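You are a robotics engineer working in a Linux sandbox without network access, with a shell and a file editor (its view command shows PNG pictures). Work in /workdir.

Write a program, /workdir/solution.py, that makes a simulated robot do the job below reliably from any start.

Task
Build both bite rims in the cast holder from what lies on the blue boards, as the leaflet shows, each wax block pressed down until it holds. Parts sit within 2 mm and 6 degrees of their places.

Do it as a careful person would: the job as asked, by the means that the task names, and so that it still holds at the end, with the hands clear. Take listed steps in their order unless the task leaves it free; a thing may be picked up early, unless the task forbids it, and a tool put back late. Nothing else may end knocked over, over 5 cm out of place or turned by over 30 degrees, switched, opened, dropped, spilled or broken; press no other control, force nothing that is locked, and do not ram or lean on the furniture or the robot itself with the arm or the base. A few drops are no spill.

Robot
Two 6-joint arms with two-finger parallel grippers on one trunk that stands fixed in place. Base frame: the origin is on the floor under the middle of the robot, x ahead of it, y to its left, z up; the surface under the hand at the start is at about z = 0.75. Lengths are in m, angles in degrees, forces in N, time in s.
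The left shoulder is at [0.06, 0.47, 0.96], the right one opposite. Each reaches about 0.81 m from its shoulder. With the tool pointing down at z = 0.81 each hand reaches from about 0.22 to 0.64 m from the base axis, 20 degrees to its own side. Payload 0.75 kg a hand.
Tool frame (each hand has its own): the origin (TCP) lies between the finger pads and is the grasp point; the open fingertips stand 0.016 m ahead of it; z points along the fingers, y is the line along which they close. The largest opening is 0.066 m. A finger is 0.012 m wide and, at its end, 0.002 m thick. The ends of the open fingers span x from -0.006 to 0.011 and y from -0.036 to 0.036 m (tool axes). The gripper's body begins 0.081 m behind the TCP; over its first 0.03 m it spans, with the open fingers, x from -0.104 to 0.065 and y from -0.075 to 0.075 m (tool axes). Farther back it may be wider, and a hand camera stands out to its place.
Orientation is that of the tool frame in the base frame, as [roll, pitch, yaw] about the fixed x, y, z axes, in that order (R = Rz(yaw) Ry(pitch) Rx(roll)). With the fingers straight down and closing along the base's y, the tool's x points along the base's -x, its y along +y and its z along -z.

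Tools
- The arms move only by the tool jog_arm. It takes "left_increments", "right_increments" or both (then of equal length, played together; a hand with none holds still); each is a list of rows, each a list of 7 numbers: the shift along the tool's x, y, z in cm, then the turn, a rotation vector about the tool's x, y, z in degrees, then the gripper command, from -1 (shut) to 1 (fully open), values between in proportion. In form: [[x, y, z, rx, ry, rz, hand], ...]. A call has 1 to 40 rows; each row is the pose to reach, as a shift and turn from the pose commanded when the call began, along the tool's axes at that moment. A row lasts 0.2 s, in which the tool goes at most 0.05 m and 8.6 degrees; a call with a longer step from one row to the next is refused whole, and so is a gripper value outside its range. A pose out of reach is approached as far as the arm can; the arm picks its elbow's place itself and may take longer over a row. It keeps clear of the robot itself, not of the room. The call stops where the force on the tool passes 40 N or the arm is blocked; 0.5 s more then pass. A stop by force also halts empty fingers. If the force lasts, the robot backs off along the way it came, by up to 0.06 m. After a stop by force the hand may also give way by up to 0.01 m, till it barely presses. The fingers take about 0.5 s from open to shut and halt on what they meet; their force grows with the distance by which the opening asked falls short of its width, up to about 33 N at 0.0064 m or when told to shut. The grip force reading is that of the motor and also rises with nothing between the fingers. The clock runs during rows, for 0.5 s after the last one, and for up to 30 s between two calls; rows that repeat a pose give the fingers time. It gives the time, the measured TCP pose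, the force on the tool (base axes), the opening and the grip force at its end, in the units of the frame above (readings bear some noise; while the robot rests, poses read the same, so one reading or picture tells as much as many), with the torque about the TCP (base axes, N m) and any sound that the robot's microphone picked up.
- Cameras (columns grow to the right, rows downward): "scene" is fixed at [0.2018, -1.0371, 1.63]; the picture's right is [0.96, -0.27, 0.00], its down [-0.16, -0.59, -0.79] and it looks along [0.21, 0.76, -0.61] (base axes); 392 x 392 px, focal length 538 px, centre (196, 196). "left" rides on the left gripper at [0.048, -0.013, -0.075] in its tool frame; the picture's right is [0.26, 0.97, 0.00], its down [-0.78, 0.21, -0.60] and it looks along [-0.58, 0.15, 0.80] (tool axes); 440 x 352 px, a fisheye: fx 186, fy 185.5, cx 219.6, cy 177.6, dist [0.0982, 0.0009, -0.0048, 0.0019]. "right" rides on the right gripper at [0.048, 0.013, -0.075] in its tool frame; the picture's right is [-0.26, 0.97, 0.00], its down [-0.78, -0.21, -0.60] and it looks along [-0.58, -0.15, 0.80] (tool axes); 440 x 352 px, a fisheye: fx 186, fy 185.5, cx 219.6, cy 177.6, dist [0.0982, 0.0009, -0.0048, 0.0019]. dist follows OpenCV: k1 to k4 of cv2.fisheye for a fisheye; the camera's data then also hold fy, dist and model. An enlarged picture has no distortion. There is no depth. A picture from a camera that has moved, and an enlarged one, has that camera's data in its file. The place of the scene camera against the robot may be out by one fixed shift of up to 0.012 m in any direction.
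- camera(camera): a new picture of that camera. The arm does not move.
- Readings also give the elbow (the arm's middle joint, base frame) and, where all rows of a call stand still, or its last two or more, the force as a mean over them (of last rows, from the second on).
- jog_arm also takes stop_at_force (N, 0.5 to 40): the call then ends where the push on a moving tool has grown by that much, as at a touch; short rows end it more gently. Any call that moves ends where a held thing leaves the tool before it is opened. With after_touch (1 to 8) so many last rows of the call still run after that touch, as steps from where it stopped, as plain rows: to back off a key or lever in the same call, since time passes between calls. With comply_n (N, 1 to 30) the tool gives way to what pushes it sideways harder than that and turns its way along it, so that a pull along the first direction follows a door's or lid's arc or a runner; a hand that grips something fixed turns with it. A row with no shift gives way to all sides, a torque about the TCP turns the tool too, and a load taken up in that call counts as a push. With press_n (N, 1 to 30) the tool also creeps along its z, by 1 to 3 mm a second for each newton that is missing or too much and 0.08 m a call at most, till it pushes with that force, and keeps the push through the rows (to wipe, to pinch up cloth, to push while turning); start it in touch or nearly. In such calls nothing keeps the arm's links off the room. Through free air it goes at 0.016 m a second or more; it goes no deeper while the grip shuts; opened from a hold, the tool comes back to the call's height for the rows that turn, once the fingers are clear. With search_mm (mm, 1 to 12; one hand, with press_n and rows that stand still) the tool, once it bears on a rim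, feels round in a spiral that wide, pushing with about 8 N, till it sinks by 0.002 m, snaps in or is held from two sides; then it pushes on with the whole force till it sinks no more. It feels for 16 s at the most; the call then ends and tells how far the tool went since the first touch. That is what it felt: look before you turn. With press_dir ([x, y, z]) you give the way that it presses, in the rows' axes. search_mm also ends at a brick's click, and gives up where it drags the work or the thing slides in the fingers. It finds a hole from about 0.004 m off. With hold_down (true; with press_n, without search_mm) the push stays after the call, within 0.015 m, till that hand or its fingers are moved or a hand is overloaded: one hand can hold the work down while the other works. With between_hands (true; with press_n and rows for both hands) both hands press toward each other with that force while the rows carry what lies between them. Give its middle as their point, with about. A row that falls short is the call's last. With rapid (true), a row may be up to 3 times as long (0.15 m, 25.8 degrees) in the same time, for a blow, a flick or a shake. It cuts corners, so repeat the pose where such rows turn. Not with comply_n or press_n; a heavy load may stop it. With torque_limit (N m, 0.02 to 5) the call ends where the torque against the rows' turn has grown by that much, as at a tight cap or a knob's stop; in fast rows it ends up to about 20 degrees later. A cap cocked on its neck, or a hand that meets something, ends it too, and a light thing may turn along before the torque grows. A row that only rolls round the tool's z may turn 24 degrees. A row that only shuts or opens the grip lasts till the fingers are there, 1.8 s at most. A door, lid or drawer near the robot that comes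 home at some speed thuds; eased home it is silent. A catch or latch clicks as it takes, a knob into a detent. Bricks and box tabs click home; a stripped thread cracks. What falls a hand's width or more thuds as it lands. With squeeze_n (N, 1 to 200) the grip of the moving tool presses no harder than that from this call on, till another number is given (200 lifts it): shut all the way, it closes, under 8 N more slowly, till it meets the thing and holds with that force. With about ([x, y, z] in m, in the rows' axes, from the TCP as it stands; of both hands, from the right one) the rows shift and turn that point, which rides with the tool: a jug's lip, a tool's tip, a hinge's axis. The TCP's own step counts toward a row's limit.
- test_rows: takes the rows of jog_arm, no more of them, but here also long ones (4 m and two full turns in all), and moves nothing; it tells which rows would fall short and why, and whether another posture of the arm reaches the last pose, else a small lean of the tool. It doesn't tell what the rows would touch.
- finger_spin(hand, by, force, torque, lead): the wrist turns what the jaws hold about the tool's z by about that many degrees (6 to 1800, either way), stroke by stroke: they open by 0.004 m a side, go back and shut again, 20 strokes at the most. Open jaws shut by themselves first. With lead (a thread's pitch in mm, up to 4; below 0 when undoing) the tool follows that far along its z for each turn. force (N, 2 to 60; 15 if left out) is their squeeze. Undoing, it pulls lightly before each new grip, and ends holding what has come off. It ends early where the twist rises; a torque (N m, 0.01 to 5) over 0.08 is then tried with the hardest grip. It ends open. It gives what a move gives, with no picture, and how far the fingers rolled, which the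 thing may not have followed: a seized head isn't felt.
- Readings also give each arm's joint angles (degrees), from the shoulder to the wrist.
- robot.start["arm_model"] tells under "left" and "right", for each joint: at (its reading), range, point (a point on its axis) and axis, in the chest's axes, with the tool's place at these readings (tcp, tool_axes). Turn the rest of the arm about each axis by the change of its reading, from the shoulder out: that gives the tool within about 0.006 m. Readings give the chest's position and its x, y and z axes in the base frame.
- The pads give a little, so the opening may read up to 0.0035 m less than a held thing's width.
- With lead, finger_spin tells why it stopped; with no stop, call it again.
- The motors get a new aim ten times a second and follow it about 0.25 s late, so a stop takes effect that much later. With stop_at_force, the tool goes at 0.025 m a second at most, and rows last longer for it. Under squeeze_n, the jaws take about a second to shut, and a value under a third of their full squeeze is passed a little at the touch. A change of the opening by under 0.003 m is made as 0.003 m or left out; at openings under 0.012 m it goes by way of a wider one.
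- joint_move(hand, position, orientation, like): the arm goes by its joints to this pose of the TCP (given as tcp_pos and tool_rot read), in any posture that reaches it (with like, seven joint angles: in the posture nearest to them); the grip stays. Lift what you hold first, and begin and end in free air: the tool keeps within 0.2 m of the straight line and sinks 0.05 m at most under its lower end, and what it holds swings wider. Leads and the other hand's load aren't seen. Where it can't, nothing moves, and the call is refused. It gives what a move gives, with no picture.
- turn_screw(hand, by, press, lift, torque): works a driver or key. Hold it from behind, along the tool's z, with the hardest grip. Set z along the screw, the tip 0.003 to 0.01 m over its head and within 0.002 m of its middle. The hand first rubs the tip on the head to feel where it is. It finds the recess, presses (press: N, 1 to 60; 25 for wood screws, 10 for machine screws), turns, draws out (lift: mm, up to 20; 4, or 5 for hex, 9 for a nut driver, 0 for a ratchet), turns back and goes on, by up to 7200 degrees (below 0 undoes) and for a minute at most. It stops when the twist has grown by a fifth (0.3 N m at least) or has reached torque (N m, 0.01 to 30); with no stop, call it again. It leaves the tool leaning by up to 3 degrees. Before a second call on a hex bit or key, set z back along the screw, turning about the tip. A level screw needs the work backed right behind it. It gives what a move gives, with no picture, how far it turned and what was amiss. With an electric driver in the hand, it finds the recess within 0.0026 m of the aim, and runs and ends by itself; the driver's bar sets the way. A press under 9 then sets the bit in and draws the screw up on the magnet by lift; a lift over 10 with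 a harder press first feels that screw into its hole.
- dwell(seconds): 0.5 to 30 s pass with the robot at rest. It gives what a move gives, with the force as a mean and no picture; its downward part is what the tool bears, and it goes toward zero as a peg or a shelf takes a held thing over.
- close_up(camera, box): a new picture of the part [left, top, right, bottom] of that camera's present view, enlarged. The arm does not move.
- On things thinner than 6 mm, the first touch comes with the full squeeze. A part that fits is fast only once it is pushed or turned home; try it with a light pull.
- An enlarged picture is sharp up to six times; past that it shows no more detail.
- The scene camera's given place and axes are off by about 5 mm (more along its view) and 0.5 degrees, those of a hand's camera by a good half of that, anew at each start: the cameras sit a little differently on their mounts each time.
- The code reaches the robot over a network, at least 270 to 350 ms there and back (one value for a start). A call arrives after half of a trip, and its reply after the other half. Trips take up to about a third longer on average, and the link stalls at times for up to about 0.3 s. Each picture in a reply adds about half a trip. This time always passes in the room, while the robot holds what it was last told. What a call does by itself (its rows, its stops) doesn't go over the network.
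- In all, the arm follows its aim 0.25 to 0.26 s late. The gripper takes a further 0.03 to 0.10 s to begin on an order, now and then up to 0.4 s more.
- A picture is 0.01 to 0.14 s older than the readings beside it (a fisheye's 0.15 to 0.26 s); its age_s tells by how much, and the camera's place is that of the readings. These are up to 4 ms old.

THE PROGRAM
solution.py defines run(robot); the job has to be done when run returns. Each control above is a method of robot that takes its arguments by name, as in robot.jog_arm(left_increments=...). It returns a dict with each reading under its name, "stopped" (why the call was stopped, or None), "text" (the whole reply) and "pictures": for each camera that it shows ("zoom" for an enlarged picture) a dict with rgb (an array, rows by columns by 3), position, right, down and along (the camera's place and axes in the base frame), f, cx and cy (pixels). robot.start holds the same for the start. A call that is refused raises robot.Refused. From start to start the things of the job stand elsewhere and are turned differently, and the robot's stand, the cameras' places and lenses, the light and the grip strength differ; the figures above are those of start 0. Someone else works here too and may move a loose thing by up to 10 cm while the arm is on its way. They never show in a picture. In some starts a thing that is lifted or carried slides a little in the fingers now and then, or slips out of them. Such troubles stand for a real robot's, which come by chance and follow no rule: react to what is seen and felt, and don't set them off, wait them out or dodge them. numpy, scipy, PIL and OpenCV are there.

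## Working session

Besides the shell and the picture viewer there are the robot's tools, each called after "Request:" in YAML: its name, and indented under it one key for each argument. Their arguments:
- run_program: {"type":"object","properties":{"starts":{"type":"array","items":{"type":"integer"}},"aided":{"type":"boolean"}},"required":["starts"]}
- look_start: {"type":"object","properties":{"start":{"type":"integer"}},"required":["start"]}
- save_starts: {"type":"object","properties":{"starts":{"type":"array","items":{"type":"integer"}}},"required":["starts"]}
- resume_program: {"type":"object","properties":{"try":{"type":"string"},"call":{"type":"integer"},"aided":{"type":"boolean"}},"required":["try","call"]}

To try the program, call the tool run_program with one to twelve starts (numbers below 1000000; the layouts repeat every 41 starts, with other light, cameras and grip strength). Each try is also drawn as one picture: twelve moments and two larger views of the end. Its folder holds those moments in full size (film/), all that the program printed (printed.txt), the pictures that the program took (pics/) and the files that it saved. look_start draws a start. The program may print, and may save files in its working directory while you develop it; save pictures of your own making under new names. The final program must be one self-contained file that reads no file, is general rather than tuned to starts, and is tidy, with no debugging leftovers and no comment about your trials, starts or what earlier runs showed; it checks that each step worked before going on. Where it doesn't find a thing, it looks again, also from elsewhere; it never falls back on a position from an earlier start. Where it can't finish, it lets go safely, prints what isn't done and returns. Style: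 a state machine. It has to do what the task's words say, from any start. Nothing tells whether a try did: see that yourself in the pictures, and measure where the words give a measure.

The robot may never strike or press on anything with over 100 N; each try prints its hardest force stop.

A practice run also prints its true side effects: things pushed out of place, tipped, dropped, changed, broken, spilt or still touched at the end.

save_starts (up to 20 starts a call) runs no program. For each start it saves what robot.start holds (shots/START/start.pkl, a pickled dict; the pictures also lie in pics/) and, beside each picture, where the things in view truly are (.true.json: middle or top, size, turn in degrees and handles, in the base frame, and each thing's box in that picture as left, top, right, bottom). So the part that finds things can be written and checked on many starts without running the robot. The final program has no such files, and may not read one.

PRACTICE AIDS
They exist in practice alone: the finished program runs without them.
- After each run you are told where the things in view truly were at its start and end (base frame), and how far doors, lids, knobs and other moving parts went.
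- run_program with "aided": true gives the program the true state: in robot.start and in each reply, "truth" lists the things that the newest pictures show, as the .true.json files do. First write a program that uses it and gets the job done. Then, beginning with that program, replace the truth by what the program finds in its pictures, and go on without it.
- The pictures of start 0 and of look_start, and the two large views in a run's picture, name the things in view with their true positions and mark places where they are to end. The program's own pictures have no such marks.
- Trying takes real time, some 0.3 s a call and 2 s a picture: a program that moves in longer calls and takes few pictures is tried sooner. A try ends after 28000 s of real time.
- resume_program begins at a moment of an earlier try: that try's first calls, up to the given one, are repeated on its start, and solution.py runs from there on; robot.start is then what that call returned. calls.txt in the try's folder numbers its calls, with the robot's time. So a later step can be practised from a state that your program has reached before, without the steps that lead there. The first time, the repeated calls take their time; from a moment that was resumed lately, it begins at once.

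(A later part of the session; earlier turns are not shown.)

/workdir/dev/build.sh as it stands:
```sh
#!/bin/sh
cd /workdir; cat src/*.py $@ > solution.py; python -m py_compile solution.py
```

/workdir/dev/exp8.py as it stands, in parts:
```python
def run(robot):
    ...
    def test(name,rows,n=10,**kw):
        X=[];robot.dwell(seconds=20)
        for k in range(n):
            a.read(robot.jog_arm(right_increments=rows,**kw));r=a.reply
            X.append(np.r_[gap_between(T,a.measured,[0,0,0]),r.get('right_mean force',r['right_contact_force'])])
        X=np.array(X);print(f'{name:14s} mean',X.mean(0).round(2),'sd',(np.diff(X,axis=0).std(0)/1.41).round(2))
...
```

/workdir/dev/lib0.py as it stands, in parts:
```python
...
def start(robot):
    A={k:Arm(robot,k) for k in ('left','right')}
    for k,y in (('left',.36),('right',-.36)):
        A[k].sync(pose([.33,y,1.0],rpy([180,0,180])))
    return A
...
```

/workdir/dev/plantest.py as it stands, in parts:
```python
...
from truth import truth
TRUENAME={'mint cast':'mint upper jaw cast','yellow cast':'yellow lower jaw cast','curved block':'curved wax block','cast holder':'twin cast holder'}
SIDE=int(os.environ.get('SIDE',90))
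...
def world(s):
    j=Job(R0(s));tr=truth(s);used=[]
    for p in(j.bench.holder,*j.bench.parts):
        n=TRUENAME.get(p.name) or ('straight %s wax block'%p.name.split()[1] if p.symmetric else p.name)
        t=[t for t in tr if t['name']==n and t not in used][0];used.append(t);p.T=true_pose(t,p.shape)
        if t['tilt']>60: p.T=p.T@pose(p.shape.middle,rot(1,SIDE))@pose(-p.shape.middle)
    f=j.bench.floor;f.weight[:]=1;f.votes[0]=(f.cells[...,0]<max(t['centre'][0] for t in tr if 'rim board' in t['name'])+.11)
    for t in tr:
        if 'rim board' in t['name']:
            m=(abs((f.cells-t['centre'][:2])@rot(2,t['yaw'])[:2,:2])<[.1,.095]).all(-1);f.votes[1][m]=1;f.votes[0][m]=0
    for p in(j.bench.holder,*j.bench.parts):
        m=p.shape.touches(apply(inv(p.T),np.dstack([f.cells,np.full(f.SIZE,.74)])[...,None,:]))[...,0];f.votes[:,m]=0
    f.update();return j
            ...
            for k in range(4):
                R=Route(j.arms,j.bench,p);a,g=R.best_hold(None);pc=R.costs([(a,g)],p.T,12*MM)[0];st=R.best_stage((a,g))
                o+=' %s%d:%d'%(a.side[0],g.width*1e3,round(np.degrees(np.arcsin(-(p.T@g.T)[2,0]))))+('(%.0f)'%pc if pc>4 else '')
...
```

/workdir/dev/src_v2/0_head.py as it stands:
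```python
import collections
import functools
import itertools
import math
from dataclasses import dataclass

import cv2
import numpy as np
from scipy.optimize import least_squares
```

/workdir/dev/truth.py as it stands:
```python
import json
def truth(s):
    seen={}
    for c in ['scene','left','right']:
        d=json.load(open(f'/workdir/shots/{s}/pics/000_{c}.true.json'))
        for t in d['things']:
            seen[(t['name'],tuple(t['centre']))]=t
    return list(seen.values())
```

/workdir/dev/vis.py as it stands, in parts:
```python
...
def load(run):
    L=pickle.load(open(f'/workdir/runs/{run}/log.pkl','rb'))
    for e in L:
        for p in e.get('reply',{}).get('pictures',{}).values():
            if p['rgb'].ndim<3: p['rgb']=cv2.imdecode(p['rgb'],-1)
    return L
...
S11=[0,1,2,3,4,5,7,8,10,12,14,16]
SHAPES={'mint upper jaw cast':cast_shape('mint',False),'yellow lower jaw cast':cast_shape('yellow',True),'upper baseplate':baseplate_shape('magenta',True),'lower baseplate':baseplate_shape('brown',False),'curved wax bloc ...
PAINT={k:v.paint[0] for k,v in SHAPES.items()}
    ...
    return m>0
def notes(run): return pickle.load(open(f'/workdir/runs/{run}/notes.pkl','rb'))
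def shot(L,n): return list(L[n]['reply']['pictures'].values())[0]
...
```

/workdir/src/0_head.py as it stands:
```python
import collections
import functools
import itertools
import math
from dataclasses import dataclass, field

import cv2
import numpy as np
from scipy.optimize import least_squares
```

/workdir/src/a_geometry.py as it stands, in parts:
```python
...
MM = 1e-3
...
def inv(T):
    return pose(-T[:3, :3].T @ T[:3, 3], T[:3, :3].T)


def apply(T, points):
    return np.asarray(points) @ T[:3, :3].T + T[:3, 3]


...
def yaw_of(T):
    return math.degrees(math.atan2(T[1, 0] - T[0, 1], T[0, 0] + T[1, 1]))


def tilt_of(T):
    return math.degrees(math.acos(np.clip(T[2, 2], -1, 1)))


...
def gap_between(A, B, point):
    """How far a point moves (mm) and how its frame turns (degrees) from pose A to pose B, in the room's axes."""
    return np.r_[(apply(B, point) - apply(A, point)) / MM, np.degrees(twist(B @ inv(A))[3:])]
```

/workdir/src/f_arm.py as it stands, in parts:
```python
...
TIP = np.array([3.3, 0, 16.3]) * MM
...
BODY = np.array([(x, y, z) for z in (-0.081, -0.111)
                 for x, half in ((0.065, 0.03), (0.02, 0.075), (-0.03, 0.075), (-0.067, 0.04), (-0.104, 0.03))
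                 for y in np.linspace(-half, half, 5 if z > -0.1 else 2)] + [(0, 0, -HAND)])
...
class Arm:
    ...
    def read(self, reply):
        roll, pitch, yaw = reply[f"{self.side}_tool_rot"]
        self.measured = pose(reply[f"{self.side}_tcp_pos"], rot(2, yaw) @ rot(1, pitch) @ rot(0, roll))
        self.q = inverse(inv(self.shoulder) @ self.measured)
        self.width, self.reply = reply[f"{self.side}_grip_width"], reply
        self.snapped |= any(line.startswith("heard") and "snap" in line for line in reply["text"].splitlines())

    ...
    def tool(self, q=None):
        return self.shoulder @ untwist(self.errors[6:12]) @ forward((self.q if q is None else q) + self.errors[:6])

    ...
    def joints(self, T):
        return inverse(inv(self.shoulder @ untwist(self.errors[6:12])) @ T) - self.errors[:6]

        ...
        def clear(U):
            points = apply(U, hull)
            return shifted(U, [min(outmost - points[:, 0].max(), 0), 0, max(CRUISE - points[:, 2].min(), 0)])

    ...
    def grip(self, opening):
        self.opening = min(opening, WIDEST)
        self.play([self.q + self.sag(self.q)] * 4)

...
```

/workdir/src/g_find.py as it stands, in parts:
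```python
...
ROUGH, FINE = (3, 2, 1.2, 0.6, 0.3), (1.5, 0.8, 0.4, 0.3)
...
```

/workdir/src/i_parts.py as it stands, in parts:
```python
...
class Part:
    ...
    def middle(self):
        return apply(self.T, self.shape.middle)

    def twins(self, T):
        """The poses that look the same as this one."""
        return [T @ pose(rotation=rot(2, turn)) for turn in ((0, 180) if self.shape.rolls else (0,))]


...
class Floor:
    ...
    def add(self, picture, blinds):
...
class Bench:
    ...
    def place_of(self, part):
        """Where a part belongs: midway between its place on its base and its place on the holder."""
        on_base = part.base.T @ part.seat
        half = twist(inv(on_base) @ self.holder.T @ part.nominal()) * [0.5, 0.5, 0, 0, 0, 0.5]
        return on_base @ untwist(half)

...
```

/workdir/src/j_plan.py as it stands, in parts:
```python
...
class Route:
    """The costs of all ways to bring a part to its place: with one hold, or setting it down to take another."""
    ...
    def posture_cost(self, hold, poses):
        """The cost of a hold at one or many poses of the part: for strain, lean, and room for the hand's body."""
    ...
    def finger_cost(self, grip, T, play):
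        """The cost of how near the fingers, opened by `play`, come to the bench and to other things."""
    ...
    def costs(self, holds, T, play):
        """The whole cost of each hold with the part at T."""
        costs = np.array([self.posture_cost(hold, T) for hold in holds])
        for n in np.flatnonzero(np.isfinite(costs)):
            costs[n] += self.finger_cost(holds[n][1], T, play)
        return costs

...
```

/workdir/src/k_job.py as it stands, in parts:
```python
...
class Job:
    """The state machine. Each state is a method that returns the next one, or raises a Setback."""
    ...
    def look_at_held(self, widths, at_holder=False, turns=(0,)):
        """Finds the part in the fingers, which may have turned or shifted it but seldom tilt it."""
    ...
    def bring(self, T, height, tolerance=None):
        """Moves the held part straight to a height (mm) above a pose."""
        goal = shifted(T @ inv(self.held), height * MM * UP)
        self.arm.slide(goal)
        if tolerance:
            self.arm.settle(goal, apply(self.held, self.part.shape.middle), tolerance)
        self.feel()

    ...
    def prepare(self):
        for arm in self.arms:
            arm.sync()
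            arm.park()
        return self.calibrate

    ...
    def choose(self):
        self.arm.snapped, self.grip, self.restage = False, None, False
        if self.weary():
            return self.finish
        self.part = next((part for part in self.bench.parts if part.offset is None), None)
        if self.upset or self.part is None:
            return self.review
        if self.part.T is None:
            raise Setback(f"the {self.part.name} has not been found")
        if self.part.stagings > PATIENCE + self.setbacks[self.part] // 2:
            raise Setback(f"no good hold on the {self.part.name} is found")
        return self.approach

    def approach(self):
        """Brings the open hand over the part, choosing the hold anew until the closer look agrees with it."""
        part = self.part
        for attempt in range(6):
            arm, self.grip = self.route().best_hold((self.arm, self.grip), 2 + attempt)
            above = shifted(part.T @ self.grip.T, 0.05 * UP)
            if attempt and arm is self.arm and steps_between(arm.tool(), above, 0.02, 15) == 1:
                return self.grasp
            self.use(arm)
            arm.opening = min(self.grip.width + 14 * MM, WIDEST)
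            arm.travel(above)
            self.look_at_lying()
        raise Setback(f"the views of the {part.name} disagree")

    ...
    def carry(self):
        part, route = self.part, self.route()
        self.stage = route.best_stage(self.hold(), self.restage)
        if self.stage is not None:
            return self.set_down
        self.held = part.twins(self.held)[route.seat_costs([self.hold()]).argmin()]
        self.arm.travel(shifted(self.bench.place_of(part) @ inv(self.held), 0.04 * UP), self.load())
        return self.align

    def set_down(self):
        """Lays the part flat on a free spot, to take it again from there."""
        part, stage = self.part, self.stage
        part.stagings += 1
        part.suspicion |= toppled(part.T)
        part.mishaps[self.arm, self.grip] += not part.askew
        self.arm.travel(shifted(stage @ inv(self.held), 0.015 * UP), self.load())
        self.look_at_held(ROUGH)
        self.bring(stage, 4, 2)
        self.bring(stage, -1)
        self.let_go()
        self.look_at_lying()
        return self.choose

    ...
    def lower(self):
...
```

```bash
cd /workdir; python3 - <<'EOF'
k=open('src/k_job.py').read()
old='''        self.look_at_held(ROUGH)
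        self.bring(stage, 4, 2)
'''
new='''        with contextlib.suppress(Lost):
            self.look_at_held(ROUGH)
        self.bring(stage, 4, 2)
'''
assert old in k
open('src/k_job.py','w').write(k.replace(old,new))
h=open('src/0_head.py').read()
open('src/0_head.py','w').write(h.replace('import collections\n','import collections\nimport contextlib\n'))
EOF
cat > dev/hook.py <<'EOF'

# ---- development only
import pickle as _pk, time as _tm, traceback as _tb
np.set_printoptions(precision=1,suppress=True,linewidth=200,sign=' ',floatmode='fixed')
LOG=[];TRUTH={'clock':0};NOTES=[];_T0=_tm.time();FITS=[];FINDS=[];MIS=[]
TRUENAME={'mint cast':'mint upper jaw cast','yellow cast':'yellow lower jaw cast','curved block':'curved wax block','cast holder':'twin cast holder'}
class Recorder:
    def __init__(s,robot):
        s._r=robot;s.start=robot.start;s.Refused=robot.Refused;LOG.append(dict(call='start',reply=robot.start));TRUTH['last']=robot.start.get('truth')
    def __getattr__(s,name):
        def f(**kw):
            if _tm.time()-_T0>3600: raise RuntimeError('dev time limit')
            e=dict(call=name,kw=kw,cpu=_tm.process_time(),real=_tm.time());LOG.append(e)
            try: r=getattr(s._r,name)(**kw)
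            except s.Refused as x: e['refused']=str(x);raise
            e['reply']=r;TRUTH['last']=r.get('truth') or TRUTH.get('last');TRUTH['clock']=r.get('clock',TRUTH['clock'])
            for l in r.get('text','').splitlines():
                if any(k in l.lower() for k in('sound','click','thud','heard','stopped')): say('   !!',l)
            return r
        return f
_out=open('trace.txt','w')
def say(*a): print('%4d %4d'%(len(LOG)-1,TRUTH['clock']),*a,file=_out,flush=True)
def truth_of(part):
    n=TRUENAME.get(part.name) or ('straight %s wax block'%part.name.split()[1] if part.shape.rolls else part.name)
    c=[t for t in TRUTH.get('last') or [] if t['name']==n]
    return min(c,key=lambda t:np.linalg.norm(np.array(t['centre'])-apply(part.T,part.shape.middle))) if c else None
def versus(part):
    if part.T is None: return ''
    t=truth_of(part)
    if not t: return 'at%s yaw%5.1f tilt %.1f'%(part.middle()*1e3,yaw_of(part.T),tilt_of(part.T))
    m=180 if part.shape.rolls else 360
    return 'err%s yaw%5.1f tilt %.1f/%.1f'%((part.middle()-t['centre'])*1e3,(yaw_of(part.T)-t['yaw']+m/2)%m-m/2,tilt_of(part.T),t['tilt'])
def _wrap(cls,name,after,fail=None):
    f=getattr(cls,name)
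    def g(s,*a,**k):
        n=len(LOG)
        try: r=f(s,*a,**k)
        except Setback as x:
            if fail: fail(s,None,0,*a,**k)
            if not getattr(x,'said',0): say('  XX',name,x);x.said=1
            raise
        after(s,r,len(LOG)-n,*a,**k);return r
    g.__name__=name;setattr(cls,name,g)
def _miss(b,p): return min((gap_between(np.eye(4),inv(b.place_of(p))@T,p.shape.middle) for T in p.twins(p.T)),key=lambda g:abs(g[3:]).sum())
_wrap(Bench,'track',lambda s,r,n,arm,pic,part,prior,*a:FITS.append((prior,r)))
def _obs(b,r,n,arm,part,priors,widths,at_holder):
    best=max(FITS,key=lambda f:f[1][part].merit-f[0].handicap)
    j=JOB[0]
    say('    obs',' '.join(('*' if f is best else '')+'%d'%(100*f[1][part].merit) for f in FITS),'s',[int(100*best[1][t].score) for t in dict.fromkeys((part,part.base,b.holder)) if t in best[1]],'A' if part.askew else '',versus(part),*(('miss',_miss(b,part),'H',versus(b.holder)[:20]) if at_holder else ()),*(('held',gap_between(np.eye(4),inv(arm.tool())@part.T@j.grip.T,TIP)) if j.held is not None and not at_holder else ()))
    A=(b.holder,*b.parts);NOTES.append(dict(n=len(LOG)-1,part=b.parts.index(part),T=[None if p.T is None else p.T.copy() for p in A],built=[p.offset is not None or p is b.holder for p in A],offsets=[p.offset for p in A],side=arm.side,errors=arm.errors.copy(),held=j.held,at_holder=at_holder,priors=[vars(p) for p in priors]))
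    FITS.clear()
_wrap(Bench,'observe',_obs,_obs)
_wrap(Bench,'scan',lambda s,r,n,*a:FINDS.extend(r))
_wrap(Arm,'settle',lambda s,r,n,T,point=TIP,*a,**k:n and say('    settle',n,'calls',gap_between(T,s.tool(),point)))
_wrap(Arm,'grip',lambda s,r,n,o:say('    grip %.1f -> %.1f'%(o*1e3,s.width*1e3)))
_wrap(Arm,'press',lambda s,r,n,*a,**k:say('    press',n-1,[e['reply'].get(s.side+'_mean force') for e in LOG[-n:]][-2:][0]))
_wrap(Route,'best_hold',lambda s,r,n,present,l:r!=present and say('  hold',s.part.name,r[0].side,'w %.0f'%(r[1].width*1e3),'lean %.0f'%np.degrees(np.arcsin(-(s.part.T@r[1].T)[2,0])),'q',r[0].joints(s.part.T@r[1].T),'cost %.1f+%.1f'%(s.costs([r],s.part.T,12*MM)[0],s.from_hold[s.holds.index(r)])))
_wrap(Route,'best_stage',lambda s,r,n,*a,**k:r is not None and say('  stage',apply(r,s.part.shape.middle)*1e3,'%.0f %.0f'%(yaw_of(r),tilt_of(r))))
_cal=calibrate
def calibrate(*a):
    r=_cal(*a);MIS[:]=r[1];return r
_wrap(Job,'calibrate',lambda s,r,n:say('calibrated',np.array(MIS),versus(s.bench.holder)))
def _sv(s,r,n):
    for p in s.bench.parts: say('  found',p.name,versus(p),' '.join('%.2f@%d,%d'%(v,*apply(T,p.shape.middle)[:2]*1e3) for v,sh,T in FINDS if sh is p.shape))
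    FINDS.clear();_pk.dump((s.bench.floor.votes/s.bench.floor.weight).astype('f2'),open('floor.pkl','wb'))
_wrap(Job,'survey',_sv)
for _n in('choose','approach','grasp','align','lower','press','carry'): _wrap(Job,_n,lambda *a:0)
for _n in('search','recover','set_down','release','review'): _wrap(Job,_n,lambda s,r,n,*a,_n=_n:say('done',_n,s.part and s.part.name,s.part.middle()*1e3 if s.part and s.part.T is not None else None))
JOB=[]
def run(robot):
    try: JOB.append(Job(Recorder(robot)));JOB[0].run()
    except Exception: _tb.print_exc()
    finally:
        for e in LOG:
            for p in e.get('reply',{}).get('pictures',{}).values(): p['rgb']=cv2.imencode('.png',np.asarray(p['rgb']))[1]
        _pk.dump(LOG,open('log.pkl','wb'));_pk.dump(NOTES,open('notes.pkl','wb'));print('calls',len(LOG),'cpu %.0f'%_tm.process_time())
EOF
sed -i 's/p.symmetric/p.shape.rolls/; s/R.best_hold(None)/R.best_hold(None,0)/; s/R.best_stage((a,g))/R.best_stage((a,g),False)/' dev/plantest.py
sed -i "s/bar_shape('pink',29)/bar_shape('pink',29.2)/" dev/vis.py
sh dev/build.sh dev/hook.py; export OMP_NUM_THREADS=1; cd dev; (python plantest.py 0 1 2 3 4 5 6 7 8 9 > /tmp/p1.txt 2>&1 & python plantest.py 10 11 12 13 14 15 16 17 18 19 > /tmp/p2.txt 2>&1; wait); cat /tmp/p1.txt /tmp/p2.txt
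```

```text
0  | l58:0 l58:-32 e47 c5 | l55:-32 e47 c4 | r10:32 e66 c4 | l10:-8 r10:-24 e82 c1 | r10:8 e71 c1 | r58:-8 e61 c0 | r55:-8 e61 c0 | r29:-24(10) e82 c4 | r10:-8 e65 c0 6s
1  | l58:-16 r58:-32 e57 c16 | l55:-16 r55:24 e38 c9 | l10:-8 l10:-40 e47 c6 | l10:0 r10:-32 e56 c16 | r10:-32 e62 c4 | r58:24 e52 c5 | r55:-8 r55:24 e52 c4 | r10:24 e52 c4 | l10:-16 e41 c5 9s
2  | l58:-8 e97 c0 | l55:-8 e97 c0 | l10:-8 e87 c0 | l10:-8 e94 c0 | l10:-8 e91 c0 | l58:-8 e61 c0 | r55:-8 l55:-8 e61 c0 | r29:-6 l29:50(10) e111 c8 | r10:-32 e55 c3 12s
3  | l58:0 l58:-40 e50 c6 | l55:-32 e40 c8 | r10:-32 e63 c3 | l10:-32 e47 c5 | r10:32 e41 c10 | r58:16 e55 c3 | r55:-16 e56 c1 | r10:-24 e57 c1 | r10:-16 e61 c0 7s
4  | l58:-16 r58:-8 e51 c1 | l55:-24 r55:-16 e59 c0 | l10:-8 r10:-8 e61 c0 | l10:-8 r10:-16 e64 c0 | r10:-16 e49 c2 | r58:-8 r57:-32 e53 c5 | r55:-8 r15:32(7) e44 c63 | r29:-32 e56 c5 | r29:-32 e39 c11 9s
5  | l58:-8 l58:-40 e51 c6 | l55:-8 l55:-40 e51 c5 | l10:-8 l10:-40 e57 c6 | l10:-40(7) e46 c6 | r10:24 l10:-32 e51 c3 | r58:0 l58:-40 e75 c4 | r55:-8 l55:-40 e75 c4 | r10:-8 l10:-24 e54 c2 | r29:8 l10:-24 e64 c1 11s
6  | l58:-8 r58:-32 e49 c16 | l55:-8 r55:-32 e49 c16 | l10:0 l10:-40 e46 c7 | l10:-8 r10:-32 e46 c17 | l10:-8 r10:-24 e44 c6 | r58:-24 e57 c4 | r55:-32 e68 c3 | r10:24 e52 c4 | r10:-24 e61 c4 10s
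7  | l58:-8 e94 c0 | l55:0 e95 c0 | l10:-16 e102 c2 | l10:0 e100 c0 | l10:0(32) e89 c0 | l58:-8 e64 c0 | r55:-8 l55:-8 e64 c0 | r10:0 l10:-8 e72 c0 | l10:-8 e55 c1 7s
8  | l58:-16 e61 c0 | l55:-16 e60 c0 | l10:-16 e75 c0 | l10:-8 e60 c0 | l10:-16 e50 c2 | r57:-32(12) r58:-24 e61 c1 | r55:-8 r55:-24 e61 c1 | r10:24 e51 c4 | r10:-16 e54 c1 5s
9  | l57:-32 e58 c5 | l15:-32(4) e61 c9 | l10:-32 e53 c3 | r10:-40(5) e42 c20 | l10:-8 r10:-40(4) e53 c4 | r58:-40 e63 c4 | r55:-40 e63 c4 | l10:-16 e42 c5 | r10:0 l10:-8 e58 c0 6s
10  | l58:-24 e55 c2 | l55:-24 e55 c2 | r10:-24 e53 c3 | l10:-16 e53 c1 | l10:-32 e52 c4 | r57:-32(14) r58:-16 e58 c0 | r55:-16 e58 c1 | r10:-16 e50 c2 | r29:-34(9) r10:-16 e62 c0 7s
11  | l58:-8 e57 c0 | l55:-8 e57 c0 | l10:-8 e65 c0 | l10:-8 e60 c0 | l10:32 e72 c5 | r58:-8 l58:-32(4) e51 c3 | l55:-32 e51 c3 | r10:-8 l10:-24 e49 c3 | r10:-32 e48 c4 6s
12  | l58:-8 e44 c4 | l55:-16 e55 c1 | l10:-16 e64 c0 | l10:-16 e60 c0 | l10:-24 e55 c2 | r57:-32 e53 c5 | r55:-32 e54 c3 | r10:-32 e44 c6 | r10:-24 e51 c2 7s
13  | l58:-8 e94 c0 | l55:-8 e94 c0 | l10:0 e95 c1 | l10:-8 e88 c0 | l10:-8 e97 c0 | r58:-8 l58:-8 e113 c0 | r55:-8 l55:-8 e113 c0 | l10:-16 e92 c0 | r10:-8 l10:-8 e104 c0 6s
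14  | l58:-8 l57:-32 e53 c8 | l15:-32(5) e40 c14 | l10:-32 e49 c4 | l10:-8 r10:56(11) e52 c25 | r10:-40(4) e44 c8 | r58:-8 r58:-40 e55 c5 | r55:0 r55:-40 e55 c5 | r10:-32 e39 c12 | r10:-8 l10:-16 e56 c1 7s
15  | l58:-16 e41 c5 | l55:-8 l55:-24 e54 c2 | l10:-16 e47 c3 | l10:-24 e58 c2 | l10:-32 e54 c3 | r58:40(4) e45 c11 | r55:8 r55:-40 e47 c6 | r10:8 l10:-40 e43 c8 | r10:-32 e46 c5 8s
16  | l58:-8 e61 c0 | l55:0 e54 c1 | l10:0 e58 c0 | l10:-8 e66 c0 | l10:-16 e57 c1 | r58:-16 e64 c0 | r55:16 e61 c2 | r10:-16 e56 c1 | r10:-16 e67 c0 5s
17  | l58:-16 e51 c2 | l55:-24 e60 c1 | l10:-16 e61 c0 | l10:-24 e50 c3 | l10:-16 e56 c1 | r58:-16 e60 c0 | r55:-16 e60 c0 | r10:-32(12) e73 c2 | l10:-8 e73 c0 5s
18  | l58:16 e60 c2 | l55:16 e60 c2 | l10:-24 e67 c3 | l10:16 e58 c2 | l10:16 e56 c2 | r58:-8 e74 c0 | r55:-8 e74 c0 | r10:-8 e67 c0 | r10:-8 e80 c0 5s
19  | r58:32 e54 c6 | l55:-8 l15:-32(5) e56 c9 | l10:-16 l10:-32 e58 c5 | l10:16 r10:32 e52 c6 | l10:0 r10:32 e49 c7 | r58:-40 e59 c17 | r55:32(8) e44 c8 | r10:40(6) e58 c7 | r10:40(4) e53 c7 7s
```

```bash
cd /workdir/dev; export OMP_NUM_THREADS=1; cat > /tmp/d1.py <<'EOF'
import sys; sys.path.insert(0,'/workdir/dev')
from plantest import *
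s=int(sys.argv[1]);k=int(sys.argv[2])
j=world(s)
for p in j.bench.parts[:k]: p.offset=p.seat;p.T=p.base.T@p.offset
p=j.bench.parts[k];R=Route(j.arms,j.bench,p);H=j.bench.holder.T
print('holder',H[:3,3],yaw_of(H),'part',p.middle(),yaw_of(p.T),'outmost',R.outmost)
T=j.bench.place_of(p) if len(sys.argv)<4 else p.T
rows=[]
for h in R.holds:
    c=R.posture_cost(h,T)
    if np.isfinite(c):
        tool=T@h[1].T
        rows.append((float(c+R.finger_cost(h[1],T,7*MM if len(sys.argv)<4 else 12*MM)),float(c),h[0].side,h[1].width,h[1].cost,round(np.degrees(np.arcsin(-tool[2,0]))),h[0].joints(tool).round(),apply(tool,BODY)[:,0].max().round(3)))
for r in sorted(rows,key=lambda r:r[0])[:10]: print(r)
EOF
python /tmp/d1.py 4 6; python /tmp/d1.py 4 5 | head -5; python /tmp/d1.py 7 4 pick | head -5;  python /tmp/d1.py 7 3 pick | head -5
```

```text
holder [ 0.55 -0.09  0.75] 1.0 part [ 0.55 -0.26  0.76] -29.999999999999996 outmost 0.666
(41.7070413688386, 39.2070413688386, 'right', 0.015, 4.202216066481995, 32, array([ 28.,  61.,  44.,  27.,  52., -54.]), np.float64(0.672))
(47.693478766086116, 20.193478766086116, 'right', 0.015, 4.202216066481995, -48, array([25., 57., 63., 59., 38., 93.]), np.float64(0.659))
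(51.45262138655153, 23.952621386551527, 'right', 0.015, 4.202216066481995, 56, array([  23.,   57.,   67.,   76.,   38., -103.]), np.float64(0.659))
(51.88426453642905, 24.38426453642905, 'right', 0.015, 4.202216066481995, -40, array([ 26.,  58.,  57.,  41.,  43., 111.]), np.float64(0.663))
(55.098827125445474, 27.598827125445474, 'right', 0.015, 4.202216066481995, 48, array([ 25.,  57.,  62.,  57.,  39., -85.]), np.float64(0.663))
(58.03972116143329, 30.53972116143329, 'right', 0.015, 4.202216066481995, -32, array([ 28.,  61.,  47.,  27.,  51., 124.]), np.float64(0.667))
(59.79411949211264, 32.29411949211264, 'right', 0.015, 4.202216066481995, 40, array([ 26.,  58.,  55.,  40.,  43., -68.]), np.float64(0.667))
(64.05733344040333, 36.557333440403326, 'right', 0.015, 4.202216066481995, -56, array([23., 57., 68., 77., 38., 75.]), np.float64(0.656))
holder [ 0.55 -0.09  0.75] 1.0 part [ 0.49 -0.48  0.77] 128.0 outmost 0.666
(3.495320878652356, 3.495320878652356, 'right', 0.057, 1.5, -32, array([  43.,   59.,   54.,  -29.,   47., -122.]), np.float64(0.593))
(5.62096699030029, 5.62096699030029, 'right', 0.057, 1.5, -24, array([  41.,   63.,   41.,  -18.,   58., -133.]), np.float64(0.609))
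(5.89348797789925, 5.39348797789925, 'right', 0.057, 1.5, 32, array([ 42.,  59.,  51., -28.,  48.,  57.]), np.float64(0.632))
(8.684925198441862, 8.184925198441862, 'right', 0.057, 1.5, 24, array([ 41.,  65.,  38., -17.,  60.,  46.]), np.float64(0.651))
holder [0.42 0.13 0.75] -43.0 part [0.21 0.26 0.76] 151.0 outmost 0.61
(31.711216647478583, 1.7112166474785835, 'left', 0.024, 1.5, -16, array([-49.,  20., 129.,  -8.,  46., -14.]), np.float64(0.344))
(31.915121375437078, 1.9151213754370775, 'left', 0.01, 0.0, 0, array([-55.,  13., 141.,   0.,  26.,  64.]), np.float64(0.283))
(31.947257272093772, 1.9472572720937724, 'left', 0.01, 0.0, 0, array([ -54.,   13.,  142.,   -0.,   26., -115.]), np.float64(0.291))
(32.07019034322211, 2.0701903432221105, 'left', 0.024, 1.5, -8, array([-51.,  16., 135.,  -5.,  36., -18.]), np.float64(0.332))
holder [0.42 0.13 0.75] -43.0 part [0.39 0.51 0.76] 101.0 outmost 0.61
(0.07438016528925619, 0.07438016528925619, 'left', 0.01, 0.0, 0, array([  6.,  21., 124.,   0.,  34.,  -5.]), np.float64(0.5))
(0.5804624653129751, 0.5804624653129751, 'left', 0.01, 0.0, 8, array([  6.,  18., 131.,   2.,  23.,  -7.]), np.float64(0.486))
(1.5082644628099173, 1.5082644628099173, 'left', 0.024, 1.5, -8, array([ 12.,  21., 125., -14.,  34., -77.]), np.float64(0.463))
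(1.5743801652892562, 1.5743801652892562, 'left', 0.024, 1.5, 0, array([  7.,  21., 125.,  -0.,  34., -94.]), np.float64(0.466))
```

```bash
cd /workdir; cat > dev/lint.py <<'EOF'
import symtable,builtins,ast,sys,glob,re
src=''.join(open(f).read() for f in sorted(glob.glob('/workdir/src/*.py')))
top=symtable.symtable(src,'s','exec');G={s.get_name() for s in top.get_symbols() if s.is_assigned() or s.is_imported() or s.is_namespace()}
used=set()
def walk(t):
    for s in t.get_symbols():
        if s.is_referenced() and (s.is_global() or t is top):
            used.add(s.get_name())
            if s.get_name() not in G and not hasattr(builtins,s.get_name()): print('undefined',s.get_name(),'in',t.get_name())
        if t.get_type()=='function' and s.is_local() and not s.is_referenced() and not s.get_name().startswith(('_','.')) and s.get_name()!='self' and not any(s.get_name() in [x.get_name() for x in c.get_symbols()] for c in t.get_children()): print('unused local',s.get_name(),'in',t.get_name())
    for c in t.get_children(): walk(c)
walk(top);print('unused globals',G-used)
T=ast.parse(src);attrs={n.attr for n in ast.walk(T) if isinstance(n,ast.Attribute) and isinstance(n.ctx,ast.Load)}
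defs={f.name for c in ast.walk(T) if isinstance(c,ast.ClassDef) for f in c.body if isinstance(f,ast.FunctionDef)}
stores={n.attr for n in ast.walk(T) if isinstance(n,ast.Attribute) and isinstance(n.ctx,ast.Store)}
print('unused methods/attrs',{d for d in (defs|stores)-attrs if not d.startswith('__')})
print('long lines',[i+1 for i,l in enumerate(src.splitlines()) if len(l)>120],'lines',src.count('\n'))
EOF
python dev/lint.py; sh dev/build.sh dev/hook.py
```

```text
unused local owner in loft
unused local profile in swept
unused local centre in swept
unused local out in swept
unused local turn in fingers_shape
unused local triangles in fit
unused local point in jacobian
unused local T in jacobian
unused local grip in play
unused local turn in line
unused local lead in press
unused local rims in guess_holder
unused local shape in best_fit
unused local arm in residuals
unused local z in arch_grips
unused local width in arch_grips
unused local cost in arch_grips
unused local T in twins
unused local base in bars
unused local hovers in bars
unused local shape in bars
unused local grips in bars
unused local thing in riders
unused local widths in observe
unused local edges in find_stages
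unused local holds in seat_costs
unused local present in best_hold
unused local loyalty in best_hold
unused globals {'run'}
unused methods/attrs set()
long lines [] lines 1709
```

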